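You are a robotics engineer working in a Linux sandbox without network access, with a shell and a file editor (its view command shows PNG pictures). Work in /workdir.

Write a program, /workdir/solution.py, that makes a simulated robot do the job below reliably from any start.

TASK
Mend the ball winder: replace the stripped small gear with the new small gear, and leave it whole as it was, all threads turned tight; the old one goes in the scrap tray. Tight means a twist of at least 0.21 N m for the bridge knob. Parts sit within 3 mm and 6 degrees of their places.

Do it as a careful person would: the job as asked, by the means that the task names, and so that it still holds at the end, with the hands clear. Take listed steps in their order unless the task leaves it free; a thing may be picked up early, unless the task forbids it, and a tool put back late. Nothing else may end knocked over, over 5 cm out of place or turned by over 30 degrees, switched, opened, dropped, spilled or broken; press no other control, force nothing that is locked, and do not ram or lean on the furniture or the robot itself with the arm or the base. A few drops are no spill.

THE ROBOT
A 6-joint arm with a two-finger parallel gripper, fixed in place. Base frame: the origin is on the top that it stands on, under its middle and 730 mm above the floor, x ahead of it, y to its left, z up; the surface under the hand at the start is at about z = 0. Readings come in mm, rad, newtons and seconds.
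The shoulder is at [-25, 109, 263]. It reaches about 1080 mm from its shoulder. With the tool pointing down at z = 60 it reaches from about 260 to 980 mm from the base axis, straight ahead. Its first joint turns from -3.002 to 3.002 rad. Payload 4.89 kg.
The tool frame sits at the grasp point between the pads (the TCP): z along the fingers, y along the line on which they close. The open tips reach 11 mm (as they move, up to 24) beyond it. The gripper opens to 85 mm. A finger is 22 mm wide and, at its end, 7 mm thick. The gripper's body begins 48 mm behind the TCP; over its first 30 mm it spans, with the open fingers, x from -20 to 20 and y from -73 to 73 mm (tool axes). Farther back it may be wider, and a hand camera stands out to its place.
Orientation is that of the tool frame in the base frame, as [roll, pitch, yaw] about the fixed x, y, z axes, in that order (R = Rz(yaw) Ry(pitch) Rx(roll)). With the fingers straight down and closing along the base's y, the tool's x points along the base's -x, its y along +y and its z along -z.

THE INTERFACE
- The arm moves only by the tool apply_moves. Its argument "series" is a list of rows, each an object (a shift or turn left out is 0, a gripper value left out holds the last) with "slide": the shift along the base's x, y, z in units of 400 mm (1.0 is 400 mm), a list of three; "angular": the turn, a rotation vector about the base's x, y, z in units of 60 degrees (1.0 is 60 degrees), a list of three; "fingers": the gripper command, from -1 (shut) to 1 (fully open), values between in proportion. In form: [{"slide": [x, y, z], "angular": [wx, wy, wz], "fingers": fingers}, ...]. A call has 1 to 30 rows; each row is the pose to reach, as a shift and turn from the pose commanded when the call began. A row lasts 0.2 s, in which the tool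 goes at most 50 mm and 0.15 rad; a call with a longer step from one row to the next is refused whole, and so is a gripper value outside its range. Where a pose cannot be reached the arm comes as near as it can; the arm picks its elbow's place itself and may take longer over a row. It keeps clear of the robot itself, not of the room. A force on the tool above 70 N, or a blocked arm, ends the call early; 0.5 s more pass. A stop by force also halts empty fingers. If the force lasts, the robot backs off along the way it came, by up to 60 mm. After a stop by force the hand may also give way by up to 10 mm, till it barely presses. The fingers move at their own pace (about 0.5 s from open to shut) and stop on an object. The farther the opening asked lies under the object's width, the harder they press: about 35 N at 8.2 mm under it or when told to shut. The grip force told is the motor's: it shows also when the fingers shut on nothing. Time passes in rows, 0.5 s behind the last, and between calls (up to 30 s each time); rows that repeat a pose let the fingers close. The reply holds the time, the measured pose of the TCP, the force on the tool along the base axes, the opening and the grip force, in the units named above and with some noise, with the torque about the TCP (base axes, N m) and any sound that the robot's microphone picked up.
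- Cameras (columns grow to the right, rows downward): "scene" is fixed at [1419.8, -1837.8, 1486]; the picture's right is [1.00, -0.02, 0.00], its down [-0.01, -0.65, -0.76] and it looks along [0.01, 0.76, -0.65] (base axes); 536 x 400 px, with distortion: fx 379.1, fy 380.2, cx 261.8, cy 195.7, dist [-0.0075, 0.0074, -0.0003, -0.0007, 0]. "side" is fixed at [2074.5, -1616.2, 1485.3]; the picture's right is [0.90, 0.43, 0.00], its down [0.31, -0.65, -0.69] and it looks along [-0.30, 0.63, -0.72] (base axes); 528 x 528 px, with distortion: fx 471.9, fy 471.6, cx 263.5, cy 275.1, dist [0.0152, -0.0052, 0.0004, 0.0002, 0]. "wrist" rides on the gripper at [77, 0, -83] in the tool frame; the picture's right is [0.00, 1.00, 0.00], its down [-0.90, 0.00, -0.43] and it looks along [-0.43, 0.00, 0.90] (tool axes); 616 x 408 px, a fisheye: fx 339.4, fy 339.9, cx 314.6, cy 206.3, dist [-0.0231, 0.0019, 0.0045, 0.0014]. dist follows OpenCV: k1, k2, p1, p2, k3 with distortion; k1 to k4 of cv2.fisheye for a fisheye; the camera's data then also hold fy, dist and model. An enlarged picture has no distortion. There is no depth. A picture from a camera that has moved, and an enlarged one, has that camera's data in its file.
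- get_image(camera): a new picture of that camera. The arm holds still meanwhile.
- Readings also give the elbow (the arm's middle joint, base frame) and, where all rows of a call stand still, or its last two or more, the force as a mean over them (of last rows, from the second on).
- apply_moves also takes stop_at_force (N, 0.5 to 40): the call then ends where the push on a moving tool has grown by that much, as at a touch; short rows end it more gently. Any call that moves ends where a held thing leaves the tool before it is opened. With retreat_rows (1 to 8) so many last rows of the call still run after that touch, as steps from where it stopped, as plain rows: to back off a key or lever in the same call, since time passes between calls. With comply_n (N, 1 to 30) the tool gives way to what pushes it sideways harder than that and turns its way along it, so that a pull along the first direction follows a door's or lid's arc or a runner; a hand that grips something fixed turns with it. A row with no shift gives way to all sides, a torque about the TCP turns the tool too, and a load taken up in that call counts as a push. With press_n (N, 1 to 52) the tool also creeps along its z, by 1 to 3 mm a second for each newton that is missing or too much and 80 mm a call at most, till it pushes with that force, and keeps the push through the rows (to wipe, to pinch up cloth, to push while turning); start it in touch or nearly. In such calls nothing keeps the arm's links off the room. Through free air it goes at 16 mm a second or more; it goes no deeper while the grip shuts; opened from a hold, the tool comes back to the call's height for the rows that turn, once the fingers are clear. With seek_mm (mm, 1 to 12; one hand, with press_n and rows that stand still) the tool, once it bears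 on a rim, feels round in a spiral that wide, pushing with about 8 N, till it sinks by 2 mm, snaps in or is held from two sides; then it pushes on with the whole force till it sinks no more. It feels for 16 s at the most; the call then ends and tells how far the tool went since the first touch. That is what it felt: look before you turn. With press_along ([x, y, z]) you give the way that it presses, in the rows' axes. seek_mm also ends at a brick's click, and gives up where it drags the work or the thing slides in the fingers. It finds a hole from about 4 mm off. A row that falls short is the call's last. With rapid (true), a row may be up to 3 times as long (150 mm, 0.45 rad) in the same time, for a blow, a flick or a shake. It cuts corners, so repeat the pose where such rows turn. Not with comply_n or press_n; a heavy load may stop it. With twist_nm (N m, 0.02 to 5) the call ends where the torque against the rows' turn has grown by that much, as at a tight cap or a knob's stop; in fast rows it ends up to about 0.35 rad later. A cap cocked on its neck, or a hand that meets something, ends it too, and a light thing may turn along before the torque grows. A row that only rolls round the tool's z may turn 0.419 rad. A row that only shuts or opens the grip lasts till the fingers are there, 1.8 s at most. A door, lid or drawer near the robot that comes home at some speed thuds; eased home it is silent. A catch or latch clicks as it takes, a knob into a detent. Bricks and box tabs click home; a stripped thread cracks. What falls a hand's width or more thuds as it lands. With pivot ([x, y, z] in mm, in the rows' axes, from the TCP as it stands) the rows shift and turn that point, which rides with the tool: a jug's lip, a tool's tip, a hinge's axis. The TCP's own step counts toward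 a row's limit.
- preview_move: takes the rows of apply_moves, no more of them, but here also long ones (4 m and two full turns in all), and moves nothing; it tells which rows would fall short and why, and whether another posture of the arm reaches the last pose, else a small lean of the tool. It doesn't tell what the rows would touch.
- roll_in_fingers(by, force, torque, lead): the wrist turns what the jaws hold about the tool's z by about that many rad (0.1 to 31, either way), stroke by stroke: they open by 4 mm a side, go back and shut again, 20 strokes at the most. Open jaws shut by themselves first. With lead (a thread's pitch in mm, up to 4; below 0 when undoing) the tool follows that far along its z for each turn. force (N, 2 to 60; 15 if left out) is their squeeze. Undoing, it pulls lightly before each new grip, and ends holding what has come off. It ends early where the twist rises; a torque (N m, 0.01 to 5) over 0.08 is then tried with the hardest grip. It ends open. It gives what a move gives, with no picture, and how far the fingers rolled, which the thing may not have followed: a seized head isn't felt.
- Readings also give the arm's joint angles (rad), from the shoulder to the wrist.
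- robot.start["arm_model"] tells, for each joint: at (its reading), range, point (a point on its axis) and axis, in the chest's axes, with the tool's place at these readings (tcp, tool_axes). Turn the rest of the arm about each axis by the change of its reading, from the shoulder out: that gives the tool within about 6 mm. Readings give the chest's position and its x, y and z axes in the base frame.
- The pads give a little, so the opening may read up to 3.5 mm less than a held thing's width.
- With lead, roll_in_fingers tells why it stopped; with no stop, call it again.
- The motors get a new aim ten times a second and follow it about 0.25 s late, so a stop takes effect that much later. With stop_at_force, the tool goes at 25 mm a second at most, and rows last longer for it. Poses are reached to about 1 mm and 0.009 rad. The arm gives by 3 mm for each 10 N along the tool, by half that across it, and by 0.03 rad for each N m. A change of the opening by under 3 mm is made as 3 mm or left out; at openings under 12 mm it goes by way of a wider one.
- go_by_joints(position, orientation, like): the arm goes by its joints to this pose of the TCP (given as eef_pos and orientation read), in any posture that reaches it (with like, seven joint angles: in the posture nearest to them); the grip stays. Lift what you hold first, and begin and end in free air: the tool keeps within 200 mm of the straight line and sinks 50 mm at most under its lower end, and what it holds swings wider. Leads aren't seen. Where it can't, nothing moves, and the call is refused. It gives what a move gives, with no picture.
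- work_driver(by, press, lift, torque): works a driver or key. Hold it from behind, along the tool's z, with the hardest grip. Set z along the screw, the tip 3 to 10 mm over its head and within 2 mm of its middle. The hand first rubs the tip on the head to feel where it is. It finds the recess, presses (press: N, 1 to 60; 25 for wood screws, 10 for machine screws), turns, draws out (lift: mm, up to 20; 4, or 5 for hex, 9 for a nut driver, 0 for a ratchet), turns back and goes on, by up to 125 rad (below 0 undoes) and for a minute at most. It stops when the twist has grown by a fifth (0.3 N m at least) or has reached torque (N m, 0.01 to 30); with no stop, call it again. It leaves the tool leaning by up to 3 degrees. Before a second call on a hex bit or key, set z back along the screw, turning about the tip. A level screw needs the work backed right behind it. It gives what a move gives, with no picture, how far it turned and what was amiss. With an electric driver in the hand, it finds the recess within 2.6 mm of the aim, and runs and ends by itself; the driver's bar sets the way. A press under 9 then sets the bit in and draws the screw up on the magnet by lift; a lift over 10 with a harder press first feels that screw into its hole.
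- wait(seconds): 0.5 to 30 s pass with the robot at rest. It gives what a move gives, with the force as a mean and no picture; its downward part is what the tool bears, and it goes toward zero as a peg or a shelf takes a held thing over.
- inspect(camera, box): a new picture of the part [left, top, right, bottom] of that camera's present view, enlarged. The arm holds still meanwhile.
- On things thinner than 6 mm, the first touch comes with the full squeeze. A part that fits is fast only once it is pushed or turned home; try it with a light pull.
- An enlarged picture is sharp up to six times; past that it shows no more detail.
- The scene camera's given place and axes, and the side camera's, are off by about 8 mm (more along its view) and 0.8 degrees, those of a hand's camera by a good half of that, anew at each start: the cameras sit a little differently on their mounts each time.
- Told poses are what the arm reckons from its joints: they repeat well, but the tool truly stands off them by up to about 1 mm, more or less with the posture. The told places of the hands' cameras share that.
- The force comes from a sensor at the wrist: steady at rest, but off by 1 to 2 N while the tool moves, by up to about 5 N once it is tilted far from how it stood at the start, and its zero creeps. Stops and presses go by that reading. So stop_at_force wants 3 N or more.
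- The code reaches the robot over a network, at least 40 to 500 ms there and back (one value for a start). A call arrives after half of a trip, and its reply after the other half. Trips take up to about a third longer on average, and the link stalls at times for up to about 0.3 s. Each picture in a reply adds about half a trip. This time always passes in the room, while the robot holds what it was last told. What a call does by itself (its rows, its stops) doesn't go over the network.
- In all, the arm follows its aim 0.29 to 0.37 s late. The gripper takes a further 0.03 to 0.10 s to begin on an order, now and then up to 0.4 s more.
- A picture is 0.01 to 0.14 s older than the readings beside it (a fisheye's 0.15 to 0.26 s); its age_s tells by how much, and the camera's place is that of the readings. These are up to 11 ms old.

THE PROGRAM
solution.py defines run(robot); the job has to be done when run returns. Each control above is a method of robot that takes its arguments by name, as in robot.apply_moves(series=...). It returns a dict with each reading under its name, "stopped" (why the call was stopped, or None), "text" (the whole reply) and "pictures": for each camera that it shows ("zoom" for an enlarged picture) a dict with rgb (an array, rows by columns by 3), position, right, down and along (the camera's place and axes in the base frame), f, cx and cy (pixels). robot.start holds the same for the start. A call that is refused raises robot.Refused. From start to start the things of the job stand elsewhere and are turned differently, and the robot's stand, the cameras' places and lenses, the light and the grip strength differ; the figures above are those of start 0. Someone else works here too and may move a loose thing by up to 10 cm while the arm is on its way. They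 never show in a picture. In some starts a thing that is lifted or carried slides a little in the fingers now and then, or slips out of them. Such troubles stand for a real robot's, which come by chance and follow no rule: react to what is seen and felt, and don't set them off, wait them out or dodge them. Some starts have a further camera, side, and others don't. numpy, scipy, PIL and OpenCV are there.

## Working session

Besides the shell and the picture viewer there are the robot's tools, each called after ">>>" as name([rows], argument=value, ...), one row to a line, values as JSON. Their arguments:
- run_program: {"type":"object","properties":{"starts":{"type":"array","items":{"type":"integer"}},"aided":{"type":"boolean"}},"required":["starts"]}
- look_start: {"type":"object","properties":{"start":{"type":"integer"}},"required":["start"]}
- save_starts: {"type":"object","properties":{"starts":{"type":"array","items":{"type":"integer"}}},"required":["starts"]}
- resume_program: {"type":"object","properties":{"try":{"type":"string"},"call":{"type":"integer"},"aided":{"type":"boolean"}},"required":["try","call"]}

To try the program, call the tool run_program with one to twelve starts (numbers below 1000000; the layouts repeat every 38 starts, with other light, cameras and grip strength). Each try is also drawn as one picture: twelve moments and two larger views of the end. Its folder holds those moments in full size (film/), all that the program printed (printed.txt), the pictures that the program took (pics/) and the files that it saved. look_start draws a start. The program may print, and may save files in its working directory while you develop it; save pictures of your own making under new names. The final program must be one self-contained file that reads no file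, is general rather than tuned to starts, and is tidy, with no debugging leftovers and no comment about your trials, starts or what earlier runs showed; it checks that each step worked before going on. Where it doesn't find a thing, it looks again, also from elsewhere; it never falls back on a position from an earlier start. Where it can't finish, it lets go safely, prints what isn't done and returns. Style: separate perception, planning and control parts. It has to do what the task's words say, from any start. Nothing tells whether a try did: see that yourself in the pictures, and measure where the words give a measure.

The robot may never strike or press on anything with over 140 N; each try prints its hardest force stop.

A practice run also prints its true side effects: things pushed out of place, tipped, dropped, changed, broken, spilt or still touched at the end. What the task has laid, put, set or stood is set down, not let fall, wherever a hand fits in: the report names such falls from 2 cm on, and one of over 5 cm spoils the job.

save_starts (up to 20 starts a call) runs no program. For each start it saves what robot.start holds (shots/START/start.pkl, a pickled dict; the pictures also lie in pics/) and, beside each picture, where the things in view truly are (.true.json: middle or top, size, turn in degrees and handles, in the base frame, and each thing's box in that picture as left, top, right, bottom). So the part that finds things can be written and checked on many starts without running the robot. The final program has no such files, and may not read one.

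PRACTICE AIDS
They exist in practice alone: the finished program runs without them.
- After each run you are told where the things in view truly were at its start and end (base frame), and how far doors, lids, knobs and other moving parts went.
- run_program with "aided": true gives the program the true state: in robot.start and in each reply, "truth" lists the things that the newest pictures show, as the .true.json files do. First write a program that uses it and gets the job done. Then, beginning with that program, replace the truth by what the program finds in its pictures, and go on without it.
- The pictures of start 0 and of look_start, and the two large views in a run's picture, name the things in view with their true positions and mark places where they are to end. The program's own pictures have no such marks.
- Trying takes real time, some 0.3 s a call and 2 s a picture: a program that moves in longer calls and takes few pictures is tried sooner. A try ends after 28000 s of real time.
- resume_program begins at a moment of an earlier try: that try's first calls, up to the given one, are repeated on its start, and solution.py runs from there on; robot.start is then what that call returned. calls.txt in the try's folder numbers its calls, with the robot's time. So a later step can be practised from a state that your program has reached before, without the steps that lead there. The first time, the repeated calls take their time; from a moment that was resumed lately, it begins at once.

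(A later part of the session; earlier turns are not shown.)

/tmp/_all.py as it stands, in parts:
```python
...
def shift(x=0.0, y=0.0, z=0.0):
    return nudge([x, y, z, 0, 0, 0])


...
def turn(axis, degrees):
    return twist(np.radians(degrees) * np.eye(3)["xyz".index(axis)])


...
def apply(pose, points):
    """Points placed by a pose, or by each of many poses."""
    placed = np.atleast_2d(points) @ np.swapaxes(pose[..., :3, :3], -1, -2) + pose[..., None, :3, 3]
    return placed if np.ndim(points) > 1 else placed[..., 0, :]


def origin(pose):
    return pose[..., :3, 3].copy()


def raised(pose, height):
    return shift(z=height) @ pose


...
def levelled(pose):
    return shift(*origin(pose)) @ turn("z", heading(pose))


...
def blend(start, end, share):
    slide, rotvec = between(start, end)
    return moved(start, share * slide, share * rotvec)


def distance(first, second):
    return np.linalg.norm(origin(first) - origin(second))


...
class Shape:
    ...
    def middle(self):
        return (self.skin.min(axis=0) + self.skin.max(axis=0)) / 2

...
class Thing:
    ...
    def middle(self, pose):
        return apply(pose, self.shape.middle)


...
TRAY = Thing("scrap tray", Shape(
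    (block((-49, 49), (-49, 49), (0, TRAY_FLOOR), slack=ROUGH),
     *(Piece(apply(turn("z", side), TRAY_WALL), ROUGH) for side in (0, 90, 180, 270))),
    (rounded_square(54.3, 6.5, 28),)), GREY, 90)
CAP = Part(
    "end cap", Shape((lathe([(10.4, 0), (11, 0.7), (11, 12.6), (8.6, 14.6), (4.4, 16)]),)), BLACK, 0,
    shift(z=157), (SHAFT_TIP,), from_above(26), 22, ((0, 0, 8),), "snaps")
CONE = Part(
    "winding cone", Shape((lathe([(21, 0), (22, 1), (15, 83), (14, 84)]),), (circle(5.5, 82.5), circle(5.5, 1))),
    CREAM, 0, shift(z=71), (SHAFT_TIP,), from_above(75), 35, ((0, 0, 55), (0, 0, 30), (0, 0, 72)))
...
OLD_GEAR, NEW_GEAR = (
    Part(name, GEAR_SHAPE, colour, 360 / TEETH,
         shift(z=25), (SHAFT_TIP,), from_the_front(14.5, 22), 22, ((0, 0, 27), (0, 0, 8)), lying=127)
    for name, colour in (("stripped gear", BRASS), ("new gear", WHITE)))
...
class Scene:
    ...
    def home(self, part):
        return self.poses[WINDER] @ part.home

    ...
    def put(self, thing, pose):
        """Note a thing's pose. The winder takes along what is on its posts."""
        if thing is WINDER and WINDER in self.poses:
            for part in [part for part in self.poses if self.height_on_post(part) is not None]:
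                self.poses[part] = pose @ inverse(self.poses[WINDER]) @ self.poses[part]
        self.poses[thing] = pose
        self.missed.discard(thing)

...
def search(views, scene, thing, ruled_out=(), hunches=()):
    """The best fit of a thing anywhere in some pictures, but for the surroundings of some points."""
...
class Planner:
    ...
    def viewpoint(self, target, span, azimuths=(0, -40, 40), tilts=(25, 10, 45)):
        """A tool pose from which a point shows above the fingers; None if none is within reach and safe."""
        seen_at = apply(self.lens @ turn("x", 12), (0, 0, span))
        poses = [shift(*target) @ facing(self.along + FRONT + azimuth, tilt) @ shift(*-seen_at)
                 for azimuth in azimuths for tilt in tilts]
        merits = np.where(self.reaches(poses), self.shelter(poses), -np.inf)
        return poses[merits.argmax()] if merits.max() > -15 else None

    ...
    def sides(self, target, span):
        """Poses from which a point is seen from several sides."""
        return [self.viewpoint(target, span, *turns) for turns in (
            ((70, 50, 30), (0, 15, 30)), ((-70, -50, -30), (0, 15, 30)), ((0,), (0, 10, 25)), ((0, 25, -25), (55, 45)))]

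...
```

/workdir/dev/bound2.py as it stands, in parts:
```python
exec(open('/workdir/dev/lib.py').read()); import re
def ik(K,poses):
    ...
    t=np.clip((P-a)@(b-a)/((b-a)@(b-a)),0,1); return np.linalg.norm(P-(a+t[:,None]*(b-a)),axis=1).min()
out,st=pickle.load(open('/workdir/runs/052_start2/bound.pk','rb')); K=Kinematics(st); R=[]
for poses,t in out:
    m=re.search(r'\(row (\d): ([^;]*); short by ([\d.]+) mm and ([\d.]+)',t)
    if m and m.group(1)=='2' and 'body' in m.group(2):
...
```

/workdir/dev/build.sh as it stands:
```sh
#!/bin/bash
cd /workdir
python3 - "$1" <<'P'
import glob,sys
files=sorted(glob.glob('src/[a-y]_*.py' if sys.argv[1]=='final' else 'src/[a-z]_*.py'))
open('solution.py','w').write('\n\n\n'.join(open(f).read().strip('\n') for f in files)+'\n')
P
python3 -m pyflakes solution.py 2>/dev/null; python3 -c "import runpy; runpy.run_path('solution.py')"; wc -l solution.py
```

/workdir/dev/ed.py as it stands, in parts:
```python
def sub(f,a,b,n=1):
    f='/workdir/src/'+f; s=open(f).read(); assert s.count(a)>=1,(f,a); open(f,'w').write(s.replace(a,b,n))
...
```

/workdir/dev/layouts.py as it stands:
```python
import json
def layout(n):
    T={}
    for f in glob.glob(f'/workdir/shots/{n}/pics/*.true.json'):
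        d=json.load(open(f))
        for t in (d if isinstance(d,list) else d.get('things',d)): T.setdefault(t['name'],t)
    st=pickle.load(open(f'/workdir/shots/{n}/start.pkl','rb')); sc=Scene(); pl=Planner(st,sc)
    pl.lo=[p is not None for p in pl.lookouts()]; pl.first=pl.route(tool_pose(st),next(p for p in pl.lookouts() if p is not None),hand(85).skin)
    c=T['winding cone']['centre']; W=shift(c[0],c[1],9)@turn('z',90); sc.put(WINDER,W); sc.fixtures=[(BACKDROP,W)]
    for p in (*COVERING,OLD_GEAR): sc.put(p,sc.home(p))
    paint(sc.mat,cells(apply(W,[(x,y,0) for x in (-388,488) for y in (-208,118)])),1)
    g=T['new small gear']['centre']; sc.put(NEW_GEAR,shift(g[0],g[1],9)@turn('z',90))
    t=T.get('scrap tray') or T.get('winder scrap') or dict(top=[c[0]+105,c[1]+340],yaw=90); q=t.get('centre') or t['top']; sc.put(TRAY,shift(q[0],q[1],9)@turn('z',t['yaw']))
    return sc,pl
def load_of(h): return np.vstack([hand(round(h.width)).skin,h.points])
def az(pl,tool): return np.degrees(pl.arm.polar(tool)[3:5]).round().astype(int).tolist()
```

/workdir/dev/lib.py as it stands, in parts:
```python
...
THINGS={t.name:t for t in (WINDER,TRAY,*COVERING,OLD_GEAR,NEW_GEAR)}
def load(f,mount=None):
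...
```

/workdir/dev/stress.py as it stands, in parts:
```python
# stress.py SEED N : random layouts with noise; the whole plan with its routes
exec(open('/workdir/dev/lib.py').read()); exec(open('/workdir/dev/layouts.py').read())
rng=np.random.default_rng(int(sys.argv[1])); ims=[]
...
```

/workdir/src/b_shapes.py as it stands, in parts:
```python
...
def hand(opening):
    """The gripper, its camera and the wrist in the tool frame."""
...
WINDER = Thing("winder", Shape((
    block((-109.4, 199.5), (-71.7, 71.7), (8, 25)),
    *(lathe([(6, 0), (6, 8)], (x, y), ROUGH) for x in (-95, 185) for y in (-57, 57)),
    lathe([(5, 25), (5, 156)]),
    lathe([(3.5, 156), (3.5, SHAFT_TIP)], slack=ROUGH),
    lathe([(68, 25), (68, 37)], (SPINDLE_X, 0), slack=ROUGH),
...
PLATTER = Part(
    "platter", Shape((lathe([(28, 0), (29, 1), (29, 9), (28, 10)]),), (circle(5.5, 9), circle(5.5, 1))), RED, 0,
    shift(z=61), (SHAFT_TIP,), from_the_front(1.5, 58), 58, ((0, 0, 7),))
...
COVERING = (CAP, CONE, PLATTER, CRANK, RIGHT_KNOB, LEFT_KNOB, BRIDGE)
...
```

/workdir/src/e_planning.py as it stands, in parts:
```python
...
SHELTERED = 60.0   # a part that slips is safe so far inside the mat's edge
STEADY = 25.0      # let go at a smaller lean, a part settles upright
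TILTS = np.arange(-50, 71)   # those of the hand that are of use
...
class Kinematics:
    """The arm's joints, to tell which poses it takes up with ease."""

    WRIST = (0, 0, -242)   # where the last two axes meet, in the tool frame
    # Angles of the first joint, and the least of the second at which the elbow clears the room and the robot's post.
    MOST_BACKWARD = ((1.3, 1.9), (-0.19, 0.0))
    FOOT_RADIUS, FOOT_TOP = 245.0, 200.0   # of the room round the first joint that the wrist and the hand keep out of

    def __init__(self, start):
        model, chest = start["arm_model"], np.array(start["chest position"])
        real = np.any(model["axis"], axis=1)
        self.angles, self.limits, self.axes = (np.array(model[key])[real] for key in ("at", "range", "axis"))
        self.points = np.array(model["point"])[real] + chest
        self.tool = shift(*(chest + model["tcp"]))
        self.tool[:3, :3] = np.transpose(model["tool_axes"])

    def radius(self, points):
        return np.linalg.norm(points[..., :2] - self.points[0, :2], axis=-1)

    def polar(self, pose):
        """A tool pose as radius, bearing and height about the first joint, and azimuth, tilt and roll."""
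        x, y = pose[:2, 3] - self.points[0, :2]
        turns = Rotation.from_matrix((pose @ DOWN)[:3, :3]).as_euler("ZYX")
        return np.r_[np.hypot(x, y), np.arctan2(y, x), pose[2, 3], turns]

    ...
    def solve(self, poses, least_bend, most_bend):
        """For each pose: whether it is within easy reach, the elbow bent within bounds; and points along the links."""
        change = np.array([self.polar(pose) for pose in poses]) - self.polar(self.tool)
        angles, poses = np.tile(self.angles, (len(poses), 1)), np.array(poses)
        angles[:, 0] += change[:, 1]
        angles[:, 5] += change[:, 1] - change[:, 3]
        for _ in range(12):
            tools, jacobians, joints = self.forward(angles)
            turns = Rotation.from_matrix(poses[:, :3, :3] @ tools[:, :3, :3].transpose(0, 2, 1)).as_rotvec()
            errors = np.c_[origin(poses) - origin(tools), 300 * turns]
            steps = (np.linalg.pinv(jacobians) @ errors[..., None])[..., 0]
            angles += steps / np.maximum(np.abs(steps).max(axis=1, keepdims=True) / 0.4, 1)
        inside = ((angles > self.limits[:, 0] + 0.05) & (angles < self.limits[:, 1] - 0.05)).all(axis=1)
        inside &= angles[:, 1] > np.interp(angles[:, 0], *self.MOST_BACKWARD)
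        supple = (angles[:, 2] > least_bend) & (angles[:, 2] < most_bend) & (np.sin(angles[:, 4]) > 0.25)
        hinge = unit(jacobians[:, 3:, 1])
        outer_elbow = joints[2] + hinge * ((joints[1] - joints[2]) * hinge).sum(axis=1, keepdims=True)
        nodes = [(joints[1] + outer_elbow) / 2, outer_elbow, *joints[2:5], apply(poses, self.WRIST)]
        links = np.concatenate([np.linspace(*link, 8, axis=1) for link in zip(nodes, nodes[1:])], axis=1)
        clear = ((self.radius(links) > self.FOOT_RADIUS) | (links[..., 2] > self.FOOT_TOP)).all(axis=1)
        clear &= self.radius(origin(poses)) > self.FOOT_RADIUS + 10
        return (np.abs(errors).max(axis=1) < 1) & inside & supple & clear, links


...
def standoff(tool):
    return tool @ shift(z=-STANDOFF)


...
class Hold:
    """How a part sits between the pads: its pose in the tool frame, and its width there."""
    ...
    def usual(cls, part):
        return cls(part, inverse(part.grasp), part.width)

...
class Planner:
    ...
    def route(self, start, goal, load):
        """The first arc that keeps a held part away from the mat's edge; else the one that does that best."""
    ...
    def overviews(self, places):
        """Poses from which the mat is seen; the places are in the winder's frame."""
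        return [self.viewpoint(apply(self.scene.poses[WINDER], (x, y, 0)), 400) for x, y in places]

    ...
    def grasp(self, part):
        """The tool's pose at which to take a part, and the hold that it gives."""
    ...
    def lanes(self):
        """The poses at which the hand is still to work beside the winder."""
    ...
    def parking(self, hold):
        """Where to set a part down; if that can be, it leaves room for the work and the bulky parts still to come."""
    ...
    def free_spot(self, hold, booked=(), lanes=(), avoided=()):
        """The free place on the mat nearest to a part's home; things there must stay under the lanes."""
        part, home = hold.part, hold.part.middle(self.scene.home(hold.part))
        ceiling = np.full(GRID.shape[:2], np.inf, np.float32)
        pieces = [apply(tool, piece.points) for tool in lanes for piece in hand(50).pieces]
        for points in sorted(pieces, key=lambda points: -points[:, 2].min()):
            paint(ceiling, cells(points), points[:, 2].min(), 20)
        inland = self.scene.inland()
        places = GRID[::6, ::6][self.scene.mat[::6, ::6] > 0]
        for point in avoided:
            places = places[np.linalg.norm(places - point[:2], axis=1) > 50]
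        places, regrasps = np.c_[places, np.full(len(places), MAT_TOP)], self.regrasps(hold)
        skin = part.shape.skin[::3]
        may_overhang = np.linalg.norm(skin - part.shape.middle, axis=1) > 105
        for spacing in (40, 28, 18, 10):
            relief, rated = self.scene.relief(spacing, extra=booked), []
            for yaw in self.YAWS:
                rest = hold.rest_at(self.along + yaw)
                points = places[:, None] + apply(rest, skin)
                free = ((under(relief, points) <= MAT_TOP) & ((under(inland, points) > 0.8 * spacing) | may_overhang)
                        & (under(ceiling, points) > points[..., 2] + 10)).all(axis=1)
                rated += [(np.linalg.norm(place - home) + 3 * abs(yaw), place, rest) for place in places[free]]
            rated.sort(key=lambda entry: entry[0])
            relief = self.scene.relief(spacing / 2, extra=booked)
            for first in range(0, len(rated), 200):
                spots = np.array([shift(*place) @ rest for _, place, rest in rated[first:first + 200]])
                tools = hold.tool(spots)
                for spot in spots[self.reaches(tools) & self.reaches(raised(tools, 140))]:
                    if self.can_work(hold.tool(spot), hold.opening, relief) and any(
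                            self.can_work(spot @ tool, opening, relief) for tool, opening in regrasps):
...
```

```bash
cd /workdir && export OMP_NUM_THREADS=1; cp -r src /tmp/src_v5; cat dev/ed.py dev/lib.py; cat > /tmp/p1.py <<'E'
exec(open('/workdir/dev/ed.py').read())
f='/workdir/src/e_planning.py'
sub(f,'''    FOOT_RADIUS, FOOT_TOP = 245.0, 200.0   # of the room round the first joint that the wrist and the hand keep out of
''','''    FOOT_RADIUS, FOOT_TOP = 245.0, 200.0   # of the room round the first joint that the wrist keeps out of
    HAND_ROOM = (160, 110, 110)   # kept between the hand and the axes of the column, the shoulder and the upper arm
''')
sub(f,'''        clear &= self.radius(origin(poses)) > self.FOOT_RADIUS + 10
''','''        trunk, corners = (joints[0] * [1, 1, 0], joints[0], joints[1], outer_elbow), apply(poses, hand(85).hull)
        for tail, head, room in zip(trunk, trunk[1:], self.HAND_ROOM):
            gaps = corners[:, None] - np.linspace(tail, head, 8, axis=1)[:, :, None]
            clear &= np.linalg.norm(gaps, axis=-1).min(axis=(1, 2)) > room
''')
E
python3 /tmp/p1.py; dev/build.sh; cat > /tmp/e6.py <<'E'
exec(open('/workdir/dev/lib.py').read()); exec(open('/workdir/dev/layouts.py').read()); import re
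out,st=pickle.load(open('/workdir/runs/052_start2/bound.pk','rb')); K=Kinematics(st)
marg=[]
for poses,t in out:
    m=re.search(r'\(row (\d): ([^;]*); short by ([\d.]+) mm and ([\d.]+)',t)
    if m and m.group(1)=='2' and 'body' in m.group(2):
        a,b=poses; f=float(m.group(3))/distance(a,b); ds=np.arange(0,120,4)
        ok,_=K.solve([blend(b,a,f+d/500) for d in ds],0.1,2.73); marg.append(ds[ok.argmax()] if ok.any() else 120)
print(np.sort(marg)[:24],np.percentile(marg,[25,50,75]))
for n,xy in ((21,(206,158)),(29,(226,138))):
    sc,pl=layout(n); print(origin(sc.poses[WINDER]))
    for p in COVERING:
        h=Hold.usual(p); del sc.poses[p]; spot=pl.parking(h); sc.put(p,levelled(spot)); print(p.name,origin(spot).round(),pl.arm.radius(origin(spot)).round())
    sc.put(PLATTER,shift(*xy,9)@turn('z',40)); t0=time.time()
    try:
        tool,h=pl.grasp(PLATTER); print('grasp',az(pl,tool),pl.arm.polar(tool)[:3].round(1),h.is_usual,time.time()-t0)
        r=pl.route(pl.overviews([(45,0)])[0],standoff(tool),hand(h.opening).skin); print(len(r))
        del sc.poses[PLATTER]
        r=pl.route(raised(tool,15),h.tool(raised(sc.home(PLATTER),150)),load_of(h)); print(len(r))
    except Trouble as e: print(e)
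E
python3 /tmp/e6.py; grep -n "PLATTER =" -A6 src/b_shapes.py
```

```text
def sub(f,a,b,n=1):
    f='/workdir/src/'+f; s=open(f).read(); assert s.count(a)>=1,(f,a); open(f,'w').write(s.replace(a,b,n))
def span(f,a,z,b):
    """replace from the start of a up to (not including) z"""
    f='/workdir/src/'+f; s=open(f).read(); i=s.index(a); j=s.index(z,i) if z else len(s); open(f,'w').write(s[:i]+b+s[j:])
import glob,pickle,sys,time
_src=''.join(open(f).read() for f in sorted(glob.glob('/workdir/src/[a-y]_*.py')))
import os; _p='/tmp/_all.py'; open(_p+str(os.getpid()),'w').write(_src); os.replace(_p+str(os.getpid()),_p)
exec(compile(_src,'/tmp/_all.py','exec'))
np.set_printoptions(precision=2,suppress=True,linewidth=200)
THINGS={t.name:t for t in (WINDER,TRAY,*COVERING,OLD_GEAR,NEW_GEAR)}
def load(f,mount=None):
    d=pickle.load(open(f,'rb'))
    if f.endswith('.pkl'):
        T=shift(*d['eef']); T[:3,:3]=d['R']; v=View(d,T,d['width'],np.eye(4) if mount is None else mount)
    else:
        c=d['told']; P=dict(rgb=cv2.imdecode(d['jpg'],1),position=c[:3,3],right=c[:3,0],down=c[:3,1],along=c[:3,2],f=d['focal'][0],fy=d['focal'][1],cx=d['centre'][0],cy=d['centre'][1],dist=d['fisheye'],model='fisheye' if d['fisheye'] else None)
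        v=View(P,d['tool'],d['opening'],d['mount'] if mount is None else mount)
        sc=v.scene=Scene(); sc.poses={THINGS[n]:p for n,p in d['poses'].items()}; sc.fixtures=[(BACKDROP,p) for p in d['fixtures']]
        v.part=THINGS.get(d['part']); v.held=d['held']
        if WINDER in sc.poses: paint(sc.mat,cells(apply(sc.fixtures[0][1] if sc.fixtures else sc.poses[WINDER],[(x,y,0) for x in (-390,490) for y in (-210,120)])),1)
    v.truth=d.get('truth'); v.name=f; v.extra=d; return v
def six(T): return np.r_[T[:3,3],np.degrees(Rotation.from_matrix(T[:3,:3]).as_rotvec())]
def overlay(v,items,k=2,others=()):
    im=cv2.resize(v.rgb,None,fx=k,fy=k,interpolation=cv2.INTER_CUBIC)
    for i,(s,p) in enumerate(items):
        if all(pc.slack>=ROUGH for pc in s.pieces) and not s.marks: continue
        pts,*_=edge_points(v,s,p,[*items[:i],*items[i+1:],*others])
        for q in v.project(apply(p,pts)): cv2.circle(im,tuple(np.int32(((q+.5)*k-.5)*16)),12,(0,255,255),-1,cv2.LINE_AA,4)
    return im
def save(ims,cols=2,out='/tmp/m.png'):
    h=max(i.shape[0] for i in ims); w=max(i.shape[1] for i in ims); rows=(len(ims)+cols-1)//cols
    M=np.zeros((h*rows,w*cols,3),np.uint8)
    for n,i in enumerate(ims): M[n//cols*h:n//cols*h+i.shape[0],n%cols*w:n%cols*w+i.shape[1]]=i
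    cv2.imwrite(out,M[:,:,::-1])
def true(v,name): return [t for t in v.truth or [] if t['name']==name]
def label(im,t):
    im=np.ascontiguousarray(im); cv2.putText(im,t,(3,14),0,.5,(255,255,0),1); return im
2047 solution.py
[ 8  8 16 16 16 20 20 20 20 20 20 20 20 20 20 20 20 20 20 20 20 20 20 20] [ 29.  78. 120.]
[265. 430.   9.]
end cap [392. 476.   9.] 580.0
winding cone [404. 560.   9.] 657.0
platter [260. 236.   9.] 309.0
crank [213. 692.   9.] 709.0
right bridge knob [428. 656.   9.] 752.0
left bridge knob [428.  92.   9.] 379.0
gear bridge [354. 122.   9.] 318.0
the hand has no room to take it
[265. 430.   9.]
end cap [404. 260.   9.] 431.0
winding cone [248. 704.   9.] 729.0
platter [224. 212.   9.] 268.0
crank [381. 176.   9.] 367.0
right bridge knob [392. 104.   9.] 348.0
left bridge knob [356. 668.   9.] 731.0
gear bridge [404. 420.   9.] 543.0
the hand has no room to take it
126:PLATTER = Part(
127-    "platter", Shape((lathe([(28, 0), (29, 1), (29, 9), (28, 10)]),), (circle(5.5, 9), circle(5.5, 1))), RED, 0,
128-    shift(z=61), (SHAFT_TIP,), from_the_front(1.5, 58), 58, ((0, 0, 7),))
129-CRANK_SHAPE = Shape((
130-    lathe([(10, 0), (11, 1), (11, 11.7), (10, 12.7)]),
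131-    block((-6.6, 6.6), (-53.7, -8), (3, 11.5)),
132-    lathe([(6.5, 12), (8.5, 35), (8, 45), (4.7, 49.5)], (0, -47.7), colour=BEECH),Traceback (most recent call last):
  File "/tmp/p1.py", line 3, in <module>
    sub(f,'''    FOOT_RADIUS, FOOT_TOP = 245.0, 200.0   # of the room round the first joint that the wrist and the hand keep out of
    ~~~^^^^^^^^^^^^^^^^^^^^^^^^^^^^^^^^^^^^^^^^^^^^^^^^^^^^^^^^^^^^^^^^^^^^^^^^^^^^^^^^^^^^^^^^^^^^^^^^^^^^^^^^^^^^^^^^^^^^^^^^^^^^
    ''','''    FOOT_RADIUS, FOOT_TOP = 245.0, 200.0   # of the room round the first joint that the wrist keeps out of
    ^^^^^^^^^^^^^^^^^^^^^^^^^^^^^^^^^^^^^^^^^^^^^^^^^^^^^^^^^^^^^^^^^^^^^^^^^^^^^^^^^^^^^^^^^^^^^^^^^^^^^^^^^^^^^^^^^
        HAND_ROOM = (160, 110, 110)   # kept between the hand and the axes of the column, the shoulder and the upper arm
        ^^^^^^^^^^^^^^^^^^^^^^^^^^^^^^^^^^^^^^^^^^^^^^^^^^^^^^^^^^^^^^^^^^^^^^^^^^^^^^^^^^^^^^^^^^^^^^^^^^^^^^^^^^^^^^^^
    ''')
    ^^^^
  File "<string>", line 2, in sub
FileNotFoundError: [Errno 2] No such file or directory: '/workdir/src//workdir/src/e_planning.py'
```

```bash
cd /workdir && export OMP_NUM_THREADS=1; sed -i "s#f='/workdir/src/e_planning.py'#f='e_planning.py'#" /tmp/p1.py; python3 /tmp/p1.py; dev/build.sh; python3 /tmp/e6.py; sed -n 1,164p src/b_shapes.py
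```

```text
2051 solution.py
[ 4  4  4  8  8 12 16 16 16 20 20 20 20 20 20 20 20 20 20 20 20 20 20 20] [ 24.  52. 112.]
[265. 430.   9.]
end cap [392. 476.   9.] 580.0
winding cone [404. 560.   9.] 657.0
platter [260. 236.   9.] 309.0
crank [213. 692.   9.] 709.0
right bridge knob [428. 656.   9.] 752.0
left bridge knob [428.  92.   9.] 379.0
gear bridge [354. 122.   9.] 318.0
grasp [0, 55] [221.2   0.8  30.7] True 0.012379169464111328
52
44
[265. 430.   9.]
end cap [404. 260.   9.] 431.0
winding cone [248. 704.   9.] 729.0
platter [224. 212.   9.] 268.0
crank [381. 176.   9.] 367.0
right bridge knob [392. 104.   9.] 348.0
left bridge knob [356. 668.   9.] 731.0
gear bridge [404. 420.   9.] 543.0
grasp [0, 55] [222.7   0.7  30.7] True 0.011584997177124023
54
46

# ======================================================================================
# The things. Each stands on its own z = 0, round ones about their z axis.
# The winder's x runs from the tall shaft to the wooden gear, its y away from the front.
# ======================================================================================

MAT_TOP = 9.0
TRAY_FLOOR = 4.0
TEETH = 22
THREAD_PITCH = 1.25
SPINDLE_X, LEFT_STUD_X, RIGHT_STUD_X = 95.0, -68.0, 180.0
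SHAFT_TIP, SPINDLE_TIP, STUD_TIP = 167.0, 72.0, 69.0
FRONT = -90.0
SWEEP = (25.0, 155.0)   # the azimuths, from the front, between which a hand on a knob clears the tall shaft
LEAD = THREAD_PITCH * np.ptp(SWEEP) / 360   # a knob's travel in one such sweep


def fingertip(opening):
    """How far the fingertips stand beyond the TCP."""
    return np.sqrt(57.5 ** 2 - (opening / 2 - 5.7) ** 2) - 33


@lru_cache(maxsize=None)
def hand(opening):
    """The gripper, its camera and the wrist in the tool frame."""
    tip, gap = fingertip(opening), opening / 2
    knuckle = 62 + 0.13 * opening
    pieces = [
        block((-20, 20), (-38, 38), (-103, -48), slack=ROUGH),
        lathe([(38, -103), (38, -150), (48, -190), (48, -290)], slack=ROUGH),
        block((-53, -31), (-15, 15), (-121, -84), slack=ROUGH),
        Piece([(x, y, z) for x, z in ((75, -116), (97, -105), (86, -84), (65, -94), (35, -125), (35, -100))
               for y in (-14, 14)], slack=ROUGH),
    ]
    for side in (-1, 1):
        finger = [(gap, tip), (gap + 7, tip), (gap + 14, tip - 18), (gap + 16, tip - 45), (gap, tip - 45)]
        links = [(gap + 2, tip - 42), (gap + 23, tip - 42), (knuckle, -66), (knuckle, -80), (10, -80), (10, -55)]
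        pieces.append(Piece([(x, side * y, z) for y, z in finger for x in (-11.5, 11.5)], slack=ROUGH))
        pieces.append(Piece([(x, side * y, z) for y, z in links for x in (-18, 18)], slack=ROUGH))
    return Shape(tuple(pieces))


def cog(z):
    """The line round the small gear's teeth."""
    flanks = [(24.56, -5.56), (28.94, -2.22), (28.94, 2.22), (24.56, 5.56)]
    return np.array([apply(turn("z", offset + 360 * tooth / TEETH), (radius, 0, z))
                     for tooth in range(TEETH) for radius, offset in flanks])


def rounded_square(half, radius, z):
    corners = apply(turn("z", 7.5), circle(radius, z, count=24))
    return corners + (half - radius) * np.sign(corners) * [1, 1, 0]


def from_above(height, x=0.0, azimuth=FRONT):
    return shift(x, 0, height) @ facing(azimuth)


def from_the_front(height, width):
    """A slanting grasp that keeps the hand beside the tall shaft; the fingertips' lower edge is at the height."""
    return shift(0, 1, height) @ facing(FRONT, 55) @ shift(11, 0, -fingertip(width))


@dataclass(frozen=True, eq=False)
class Thing:
    name: str
    shape: Shape
    colour: tuple   # bounds on warmth, pinkness and brightness; see View.colours
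    period: float   # the turn in degrees after which it looks the same; 0 if it is round

    @property
    def colours(self):
        return [piece.colour or self.colour for piece in self.shape.pieces]

    def middle(self, pose):
        return apply(pose, self.shape.middle)


@dataclass(frozen=True, eq=False)
class Part(Thing):
    home: np.ndarray    # its pose in the winder
    tips: tuple         # the heights in the winder of the tips of the posts that it goes on
    grasp: np.ndarray   # the tool's usual pose in the part's frame
    width: float        # between the pads at that grasp
    handles: tuple      # the points at which it can be pinched when it lies otherwise
    joint: str = "slides"   # or "snaps", or "screws"
    lying: float = 90.0     # its lean when it lies on its side


GREEN = ((-0.15, 0.13), (-0.15, 0.08), (-1.2, 0.5))
BLACK = ((-0.1, 0.4), (0.14, 0.4), (-2.5, 0.15))
WHITE = ((-0.15, 0.3), (0.14, 0.32), (0.1, 1.5))
GREY = ((-0.15, 0.17), (0.14, 0.32), (-1.2, 1.5))
CREAM = ((0.14, 0.58), (0.04, 0.17), (-0.2, 1.5))
BEECH = ((0.22, 1.0), (-0.08, 0.15), (-0.7, 1.5))
BRASS = ((0.6, 2.5), (-1.0, -0.05), (-1.4, 1.2))
BROWN = ((0.25, 1.0), (0.22, 0.42), (-1.0, 0.4))
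RED = ((0.4, 2.0), (0.45, 1.5), (-1.2, 0.6))
WARM = ((0.2, 2.5), (-1.0, 1.5), (-2.5, 1.5))

WINDER = Thing("winder", Shape((
    block((-109.4, 199.5), (-71.7, 71.7), (8, 25)),
    *(lathe([(6, 0), (6, 8)], (x, y), ROUGH) for x in (-95, 185) for y in (-57, 57)),
    lathe([(5, 25), (5, 156)]),
    lathe([(3.5, 156), (3.5, SHAFT_TIP)], slack=ROUGH),
    lathe([(68, 25), (68, 37)], (SPINDLE_X, 0), slack=ROUGH),
    lathe([(11, 37), (11, 60)], (SPINDLE_X, 0), slack=ROUGH),
    lathe([(6.4, 61), (6.4, SPINDLE_TIP - 1)], (SPINDLE_X, 0)),
    lathe([(8, 25), (8, 47), (4, STUD_TIP)], (LEFT_STUD_X, 0), slack=ROUGH),
    lathe([(8, 25), (8, 47), (4, STUD_TIP)], (RIGHT_STUD_X, 0), slack=ROUGH),
    lathe([(3, 25), (3, 105)], (-97.5, 58), slack=ROUGH),
    lathe([(12, 105), (12, 128)], (-97.5, 58), slack=ROUGH),
)), WARM, 360)
TRAY_WALL = [(x, y, z) for half, z in ((50, 0), (54.5, 27.5)) for x in (half - 2, half) for y in (2 - half, half - 2)]
TRAY = Thing("scrap tray", Shape(
    (block((-49, 49), (-49, 49), (0, TRAY_FLOOR), slack=ROUGH),
     *(Piece(apply(turn("z", side), TRAY_WALL), ROUGH) for side in (0, 90, 180, 270))),
    (rounded_square(54.3, 6.5, 28),)), GREY, 90)

CAP = Part(
    "end cap", Shape((lathe([(10.4, 0), (11, 0.7), (11, 12.6), (8.6, 14.6), (4.4, 16)]),)), BLACK, 0,
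    shift(z=157), (SHAFT_TIP,), from_above(26), 22, ((0, 0, 8),), "snaps")
CONE = Part(
    "winding cone", Shape((lathe([(21, 0), (22, 1), (15, 83), (14, 84)]),), (circle(5.5, 82.5), circle(5.5, 1))),
    CREAM, 0, shift(z=71), (SHAFT_TIP,), from_above(75), 35, ((0, 0, 55), (0, 0, 30), (0, 0, 72)))
PLATTER = Part(
    "platter", Shape((lathe([(28, 0), (29, 1), (29, 9), (28, 10)]),), (circle(5.5, 9), circle(5.5, 1))), RED, 0,
    shift(z=61), (SHAFT_TIP,), from_the_front(1.5, 58), 58, ((0, 0, 7),))
CRANK_SHAPE = Shape((
    lathe([(10, 0), (11, 1), (11, 11.7), (10, 12.7)]),
    block((-6.6, 6.6), (-53.7, -8), (3, 11.5)),
    lathe([(6.5, 12), (8.5, 35), (8, 45), (4.7, 49.5)], (0, -47.7), colour=BEECH),
), (circle(6.9, 11.3),))
CRANK = Part(
    "crank", CRANK_SHAPE, BLACK, 360,
    shift(SPINDLE_X, 0, 61), (SPINDLE_TIP,), from_above(26), 22, ((0, 0, 8), (0, -47.7, 34), (0, -25, 7)), "snaps")
KNOB_SHAPE = Shape((
    lathe([(13, 5), (14.1, 7), (14.1, 16.6), (13, 18)], slack=0.4),
    lathe([(7.5, 0), (7.5, 5), (6.6, 18.05)], colour=BRASS),
), (circle(13, 18), circle(6.67, 18)))
LEFT_KNOB, RIGHT_KNOB = (
    Part(name, KNOB_SHAPE, BLACK, 0,
         shift(x, 0, 57), (STUD_TIP,), from_above(30, 0, FRONT + SWEEP[0]), 26.5, ((0, 0, 12),), "screws")
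    for name, x in (("left bridge knob", LEFT_STUD_X), ("right bridge knob", RIGHT_STUD_X)))
BRIDGE_SHAPE = Shape((block((-84.3, 196.3), (-22, 22), (0, 10), bevel=0.7),), (
    *(circle(11.6, 10, (x, 0)) for x in (0, SPINDLE_X)),
    *(circle(4.3, 10, (x, 0)) for x in (LEFT_STUD_X, RIGHT_STUD_X))))
BRIDGE = Part(
    "gear bridge", BRIDGE_SHAPE, BROWN, 360, shift(z=47), (SHAFT_TIP, SPINDLE_TIP),
    from_above(23, 75, FRONT - 90), 44, tuple((x, 0, 7) for x in (56, 20, 92, -16, 128)))
GEAR_SHAPE = Shape((
    lathe([(27.5, 0.5), (27.5, 11.5)], slack=ROUGH),
    lathe([(11, 11.5), (11, 35), (10, 36)]),
), (cog(12), cog(0), circle(5.17, 35), circle(5.17, 0)))
OLD_GEAR, NEW_GEAR = (
    Part(name, GEAR_SHAPE, colour, 360 / TEETH,
         shift(z=25), (SHAFT_TIP,), from_the_front(14.5, 22), 22, ((0, 0, 27), (0, 0, 8)), lying=127)
    for name, colour in (("stripped gear", BRASS), ("new gear", WHITE)))

COVERING = (CAP, CONE, PLATTER, CRANK, RIGHT_KNOB, LEFT_KNOB, BRIDGE)
# The leaflet's stand behind the mat, as steps in the winder's frame.
BACKDROP = Shape(tuple(block((-190, 290), (near, 380), (0, top), slack=ROUGH)
                       for near, top in ((140, 110), (180, 170), (220, 225), (260, 280), (300, 340))))
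```

```bash
cd /workdir && export OMP_NUM_THREADS=1; cat > /tmp/p2.py <<'E'
exec(open('/workdir/dev/ed.py').read())
f='e_planning.py'
sub(f,'''STEADY = 25.0 ''','''ROOMY = 350.0      # so far from the first joint, a part stays within easy reach even if it is moved
STEADY = 25.0 ''')
sub(f,'''        """The free place on the mat nearest to a part's home; things there must stay under the lanes."""
''','''        """A free place on the mat near a part's home, and not near the robot's foot; it stays under the lanes."""
''')
sub(f,'''        skin = part.shape.skin[::3]
''','''        costs = np.linalg.norm(places - home, axis=1) + 4 * np.maximum(ROOMY - self.arm.radius(places), 0)
        skin = part.shape.skin[::3]
''')
sub(f,'''rated += [(np.linalg.norm(place - home) + 3 * abs(yaw), place, rest) for place in places[free]]''',
'''rated += [(cost + 3 * abs(yaw), place, rest) for cost, place in zip(costs[free], places[free])]''')
E
python3 /tmp/p2.py; dev/build.sh; python3 /tmp/e6.py; (timeout 550 python3 dev/stress.py 31 14 > /tmp/s31.txt 2>&1 &); timeout 550 python3 dev/stress.py 32 14; cat /tmp/s31.txt
```

```text
2053 solution.py
[ 4  4  4  8  8 12 16 16 16 20 20 20 20 20 20 20 20 20 20 20 20 20 20 20] [ 24.  52. 112.]
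[265. 430.   9.]
end cap [392. 476.   9.] 580.0
winding cone [248. 704.   9.] 729.0
platter [404. 632.   9.] 720.0
crank [312. 264.   9.] 365.0
right bridge knob [392. 548.   9.] 641.0
left bridge knob [428.  92.   9.] 379.0
gear bridge [354. 122.   9.] 318.0
grasp [-15, 55] [219.4   0.8  30.7] True 0.011551380157470703
54
44
[265. 430.   9.]
end cap [380. 656.   9.] 730.0
winding cone [248. 704.   9.] 729.0
platter [404. 212.   9.] 404.0
crank [381. 128.   9.] 346.0
right bridge knob [188. 692.   9.] 704.0
left bridge knob [428. 284.   9.] 465.0
gear bridge [404. 420.   9.] 543.0
grasp [0, 55] [222.7   0.7  30.7] True 0.010690689086914062
54
46
0 33 [265. 430.] [423. 425.] 10s [(308, 236, 0), (404, 212, 0)] shelter [60, 60, 60, 60, 56, 60, 60] ov [2, 2, 2, 2, 2, 2, 2]
1 6 [265. 480.] [288. 317.] 10s [(392, 296, 0), (404, 524, 0)] shelter [60, 60, 60, 60, 60, 56, 60] ov [2, 2, 2, 2, 2, 2, 2]
2 13 [265. 380.] [411. 220.] 13s [(392, 116, 1), (404, 440, 0)] shelter [60, 60, 60, 36, 60, 48, 60] ov [2, 2, 2, 2, 2, 2, 2]
3 30 [215. 480.] [382. 229.] 10s [(260, 296, 0), (356, 512, -1)] shelter [60, 60, 60, 50, 60, 60, 60] ov [2, 2, 2, 2, 2, 2, 2]
4 34 [264. 430.] [325. 199.] 12s [(404, 128, 0), (404, 488, 0)] shelter [60, 60, 60, 44, 60, 60, 60] ov [2, 2, 2, 2, 2, 2, 2]
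5 1 [265. 430.] [397. 207.] 8s [(248, 248, -16), (404, 464, 0)] shelter [60, 56, 60, 60, 60, 60, 60] ov [2, 2, 2, 2, 2, 2, 2]
6 21 [265. 430.] [435. 379.] 9s [(404, 632, 0), (332, 188, -65)] shelter [60, 60, 60, 58, 60, 60, 60] ov [2, 2, 2, 2, 2, 2, 2]
7 25 [265. 380.] [372. 297.] 10s [(404, 584, 0), (356, 128, -39)] shelter [60, 60, 60, 46, 60, 60, 60] ov [2, 2, 2, 2, 2, 2, 2]
8 18 [215. 480.] [403. 378.] 9s [(356, 188, -1), (272, 284, -90)] shelter [60, 60, 58, 60, 60, 60, 60] ov [2, 2, 2, 2, 2, 2, 2]
9 35 [265. 430.] [391. 138.] 17s [(320, 248, 0), (404, 476, 0)] shelter [60, 60, 60, 60, 60, 60, 60] ov [2, 2, 2, 2, 2, 2, 2]
10 8 [265. 430.] [424. 334.] 9s [(380, 140, 0), (320, 236, 90)] shelter [60, 60, 60, 60, 60, 60, 60] ov [2, 2, 2, 2, 2, 2, 2]
11 28 [265. 430.] [340. 211.] 12s [(404, 128, 0), (404, 476, 0)] shelter [56, 60, 60, 60, 60, 56, 60] ov [2, 2, 2, 2, 2, 2, 2]
12 2 [215. 480.] [384. 296.] 10s [(236, 296, -14), (356, 512, -1)] shelter [60, 60, 60, 50, 60, 54, 60] ov [2, 2, 2, 2, 2, 2, 2]
13 12 [265. 430.] [417. 265.] 9s [(272, 248, -15), (404, 488, -1)] shelter [60, 56, 60, 60, 60, 60, 60] ov [2, 2, 2, 2, 2, 2, 2]
0 20 [265. 430.] [300. 234.] 13s [(404, 236, 0), (404, 452, 0)] shelter [60, 60, 60, 60, 46, 60, 60] ov [2, 2, 2, 2, 2, 2, 2]
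1 34 [264. 430.] [326. 276.] 14s [(404, 212, 0), (416, 488, 0)] shelter [60, 60, 60, 60, 60, 60, 56] ov [2, 2, 2, 2, 2, 2, 2]
2 19 [265. 430.] [264. 251.] 13s [(368, 248, 0), (404, 464, 0)] shelter [60, 60, 60, 60, 56, 44, 60] ov [2, 2, 2, 2, 2, 2, 2]
3 29 [265. 430.] [372. 272.] 13s [(380, 176, 0), (416, 488, 0)] shelter [60, 60, 60, 58, 60, 60, 56] ov [2, 2, 2, 2, 2, 2, 2]
4 36 [265. 430.] [402. 194.] 13s [(236, 764, 0), (404, 500, 0), 'PINCH platter'] shelter [60, 60, 60, 58, 58, 44, 60] ov [2, 2, 2, 2, 2, 2, 2]
5 16 [265. 430.] [251. 266.] 13s [(356, 248, 0), (404, 464, 0)] shelter [60, 60, 60, 60, 44, 58, 60] ov [2, 2, 2, 2, 2, 2, 2]
6 20 [265. 430.] [300. 234.] 14s [(404, 236, 0), (404, 452, 0)] shelter [60, 60, 60, 60, 46, 60, 60] ov [2, 2, 2, 2, 2, 2, 2]
7 3 [265. 430.] [382. 202.] 12s [(224, 224, 0), (416, 488, 0)] shelter [60, 46, 60, 58, 60, 60, 56] ov [2, 2, 2, 2, 2, 2, 2]
8 13 [265. 380.] [411. 220.] 13s [(392, 116, 0), (404, 440, -1)] shelter [60, 60, 60, 36, 60, 48, 60] ov [2, 2, 2, 2, 2, 2, 2]
9 3 [265. 430.] [354. 168.] 12s [(284, 248, -15), (404, 500, 0)] shelter [56, 60, 60, 60, 42, 44, 60] ov [2, 2, 2, 2, 2, 2, 2]
10 24 [265. 430.] [421. 419.] 13s [(404, 596, 1), (404, 200, 0)] shelter [60, 60, 60, 60, 44, 60, 60] ov [2, 2, 2, 2, 2, 2, 2]
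```

```bash
cd /workdir && export OMP_NUM_THREADS=1; cat > /tmp/e7.py <<'E'
exec(open('/workdir/dev/lib.py').read()); exec(open('/workdir/dev/layouts.py').read())
p=THINGS[sys.argv[1]]
sc,pl=layout(21); del sc.poses[NEW_GEAR]; del sc.poses[TRAY]
for q in (CAP,CONE,PLATTER): sc.poses.pop(q,None)
print(p.name,'x:',list(range(150,330,25)))
for y in range(60,280,25):
    row=''
    for x in range(150,330,25):
        sc.put(p,shift(x,y,9)@turn('z',90))
        try:
            tool,h=pl.grasp(p); c='U' if h.is_usual else 'p'
            v=pl.viewpoint(p.middle(sc.poses[p]),250); s=sum(q is not None for q in pl.sides(p.middle(sc.poses[p]),170+1.5*p.shape.size))
            pl.route(pl.overviews([(45,0)])[0],standoff(tool),hand(h.opening).skin); c+=str(s)
        except Trouble as e: c='--' if 'room' in str(e) else 'R-'
        row+=' '+c
    print(y,row,flush=True)
E
(timeout 500 python3 /tmp/e7.py "end cap" > /tmp/o1.txt 2>&1 &) ; timeout 500 python3 /tmp/e7.py platter; cat /tmp/o1.txt; tail -3 /tmp/s31.txt
```

```text
platter x: [150, 175, 200, 225, 250, 275, 300, 325]
60  -- -- p4 U4 U4 U4 U4 U4
85  -- -- U4 U4 U4 U4 U4 U4
110  -- p3 U4 U4 U4 U4 U4 U4
135  p2 U4 U4 U4 U4 U4 U4 U4
160  p3 U4 U4 U4 U4 U4 U4 U4
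185  U3 U4 U4 U4 U4 U4 U4 U4
210  U3 U4 U4 U4 U4 U4 U4 U4
235  U4 U4 U4 U4 U4 U4 U4 U4
260  U4 U4 U4 U4 U4 U4 U4 U4
end cap x: [150, 175, 200, 225, 250, 275, 300, 325]
60  -- -- p4 p4 p4 p4 p4 p4
11 30 [215. 480.] [320. 250.] 9s [(176, 296, -15), (356, 536, 0)] shelter [60, 60, 60, 60, 60, 54, 60] ov [2, 2, 2, 2, 2, 2, 2]
12 15 [265. 430.] [462. 250.] 11s [(308, 236, 0), (416, 464, 0)] shelter [60, 60, 60, 60, 58, 60, 56] ov [2, 2, 2, 2, 2, 2, 2]
13 7 [265. 380.] [384. 172.] 27s [(404, 68, 0), (404, 404, 0)] shelter [60, 60, 58, 60, 60, 60, 60] ov [2, 2, 2, 2, 2, 2, 2]
```

```bash
cd /workdir && export OMP_NUM_THREADS=1; timeout 560 python3 dev/droptest.py 5 5; cat /tmp/o1.txt
```

```text
end cap x: [150, 175, 200, 225, 250, 275, 300, 325]
60  -- -- p4 p4 p4 p4 p4 p4
85  -- -- p4 p4 p4 p4 p4 p4
110  -- p3 p4 p4 p4 p4 p4 p4
135  p3 p3 p4 p4 p4 p4 p4 p4
160  p3 p4 p4 p4 p4 p4 p4 p4
185  p3 p4 p4 p4 p4 p4 p4 U4
210  p4 p4 p4 p4 p4 p4 U4 U4
235  p4 p4 p4 p4 p4 U4 U4 U4
260  p4 p4 p4 p4 U4 U4 U4 U4
```

```bash
cd /workdir && export OMP_NUM_THREADS=1; (timeout 560 python3 dev/droptest.py 6 2 v > /tmp/d6.txt 2>&1 &); time timeout 560 python3 dev/droptest.py 5 2 v | cut -c1-170; cut -c1-170 /tmp/d6.txt | tail -22
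```

```text
6 end cap 87 [-152.  -43.   11.] az 165 2s [([-15, 0], [0, 66], 21), 'usual']
6 end cap 180 [ -76. -130.    8.] az -5 4s [([-5, -20], [0, 63], 97), ([0, -30], [0, 58], 9), 'usual']
6 end cap 0 [-190. -124.    8.] az 0 0s ['usual']
6 winding cone 95 [225. -31.  19.] az -10 7s [([170, -30], [0, 60], 5), 'usual']
6 platter 0 [-145.  -57.    5.] az 0 0s ['usual']
6 crank 87 [-87. -92.  12.] az 141 2s [([-39, -10], [-25, 66], 11), 'usual']
6 crank 87 [  66. -120.   12.] az -19 1s [([161, -30], [75, 56], 1), 'usual']
6 crank 140 [-255. -122.   38.] az 74 6s [([74, 70], [135, -50], 20), ([45, 0], [-105, 0], 0), 'usual']
6 crank 0 [-214. -121.   25.] az 0 1s [([-3, 0], [-105, 0], 0), 'usual']
6 right bridge knob 40 [-39. -40.  37.] az 113 16s [([-52, 30], [26, 61], 12), 'usual']
6 right bridge knob 90 [  -6. -155.   14.] az 179 1s [([-1, -10], [25, 68], 12), 'usual']
6 right bridge knob 180 [-147. -136.    9.] az 4 4s [([4, -10], [-71, 68], 102), ([-71, -30], [25, 64], 8), 'usual']
6 right bridge knob 0 [ -51. -112.    9.] az 0 0s ['usual']
6 gear bridge 0 [  79. -112.    5.] az 0 4s [([86, -10], [90, -10], 0), 'usual']
6 new gear 90 [-161.  -67.   28.] az 58 0s ['usual']
6 new gear 127 [-262.  -53.   19.] az -115 3s [([65, 0], [-65, 0], 127), ([-65, -40], [40, 70], 17), 'usual']
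6 new gear 180 [-214.  -57.   18.] az 0 8s [([0, 0], [-65, 53], 127), ([-65, -40], [40, 70], 17), 'usual']
6 new gear 0 [-238.  -51.   18.] az 0 0s ['usual']
31 end cap 87 [ 134. -114.   11.] az 80 2s [([-100, -30], [0, 50], 7), 'usual']
31 end cap 180 [65. 43. 45.] az 53 4s [([-7, -10], [-15, 68], 102), ([-15, -20], [-15, 69], 13), 'usual']
31 end cap 0 [ 58. -38.  45.] az 0 5s [([-15, 50], [0, 50], 0), 'usual']
31 winding cone 95 [250.   4.  19.] az -14 29s [([-14, -10], [-15, -15], 90), ([165, -30], [0, 58], 2), 'usual']
31 platter 0 [-155.  -83.    5.] az 0 0s ['usual']
31 crank 87 [ 214. -128.   12.] az 13 1s [([13, 40], [90, -38], 9), 'usual']
31 crank 87 [ 211. -171.   12.] az 23 6s [([23, 20], [-90, -48], 19), 'usual']
31 crank 140 [ 250. -116.   38.] az -6 4s [([174, -50], [-45, 70], 20), 'usual']
31 crank 0 [ 124. -126.   25.] az 0 2s [([34, 0], [180, 0], 0), 'usual']
31 right bridge knob 40 [-195. -169.   12.] az 97 119s [([-83, 0], [25, 40], 0), 'usual']
31 right bridge knob 90 [ -16. -107.   14.] az -88 103s [([92, -30], [25, 58], 2), 'usual']
31 right bridge knob 180 [-129.  -50.    9.] az 137 125s [([92, -10], [-71, 68], 102), ([-71, -30], [25, 64], 8), 'usual']
31 right bridge knob 0 [104.  38.  46.] az 0 0s ['usual']
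31 gear bridge 0 [-197. -107.    5.] az 0 0s ['usual']
31 new gear 90 [  38. -128.   28.] az 158 1s [([-22, -20], [-15, 63], 7), 'usual']
31 new gear 127 [-60. -40.  44.] az -76 1s [([-76, 60], [135, -48], 19), 'usual']
31 new gear 180 [-29. -21.  43.] az -13 2s [([77, -10], [-70, 43], 127), ([-70, -40], [-48, 70], 17), 'usual']
31 new gear 0 [  25. -141.   18.] az 0 0s ['usual']
('end cap', 87) [2, 2]
('end cap', 180) [3, 3]
('end cap', 0) [1, 2]
('winding cone', 95) [2, 3]
('platter', 0) [1, 1]
('crank', 87) [2, 2, 2, 2]
('crank', 140) [3, 2]
('crank', 0) [2, 2]
('right bridge knob', 40) [2, 2]
('right bridge knob', 90) [2, 2]
('right bridge knob', 180) [3, 3]
('right bridge knob', 0) [1, 1]
('gear bridge', 0) [2, 1]
('new gear', 90) [1, 2]
('new gear', 127) [3, 2]
('new gear', 180) [3, 3]
('new gear', 0) [1, 1]
37 gear bridge 0 [  34. -102.    5.] az 0 11s ['the hand has no room to take it']
37 new gear 90 [-45. -30.  53.] az 57 1s [([57, 60], [-90, -30], 0), 'usual']
37 new gear 127 [-152.  -13.   19.] az -161 7s [([19, 0], [-135, 0], 127), ([45, 60], [135, -48], 19), 'usual']
37 new gear 180 [-166.   59.   18.] az 178 11s [([-17, 30], [-64, -23], 127), ([-64, 60], [134, -48], 19), 'usual']
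37 new gear 0 [-189.    9.   18.] az 0 0s ['usual']
('end cap', 87) [2, 2]
('end cap', 180) [3, 3]
('end cap', 0) [2, 1]
('winding cone', 95) [2, 3]
('platter', 0) [1, 2]
('crank', 87) [3, 3, 2, 2]
('crank', 140) [3, 2]
('crank', 0) [1, 1]
('right bridge knob', 40) [2, 2]
('right bridge knob', 90) [2, 2]
('right bridge knob', 180) [3, 3]
('right bridge knob', 0) [1, 1]
('gear bridge', 0) [1, 0]
('new gear', 90) [1, 2]
('new gear', 127) [3, 3]
('new gear', 180) [3, 3]
('new gear', 0) [1, 1]
real	8m7.102s
user	8m2.877s
sys	0m0.918s
```

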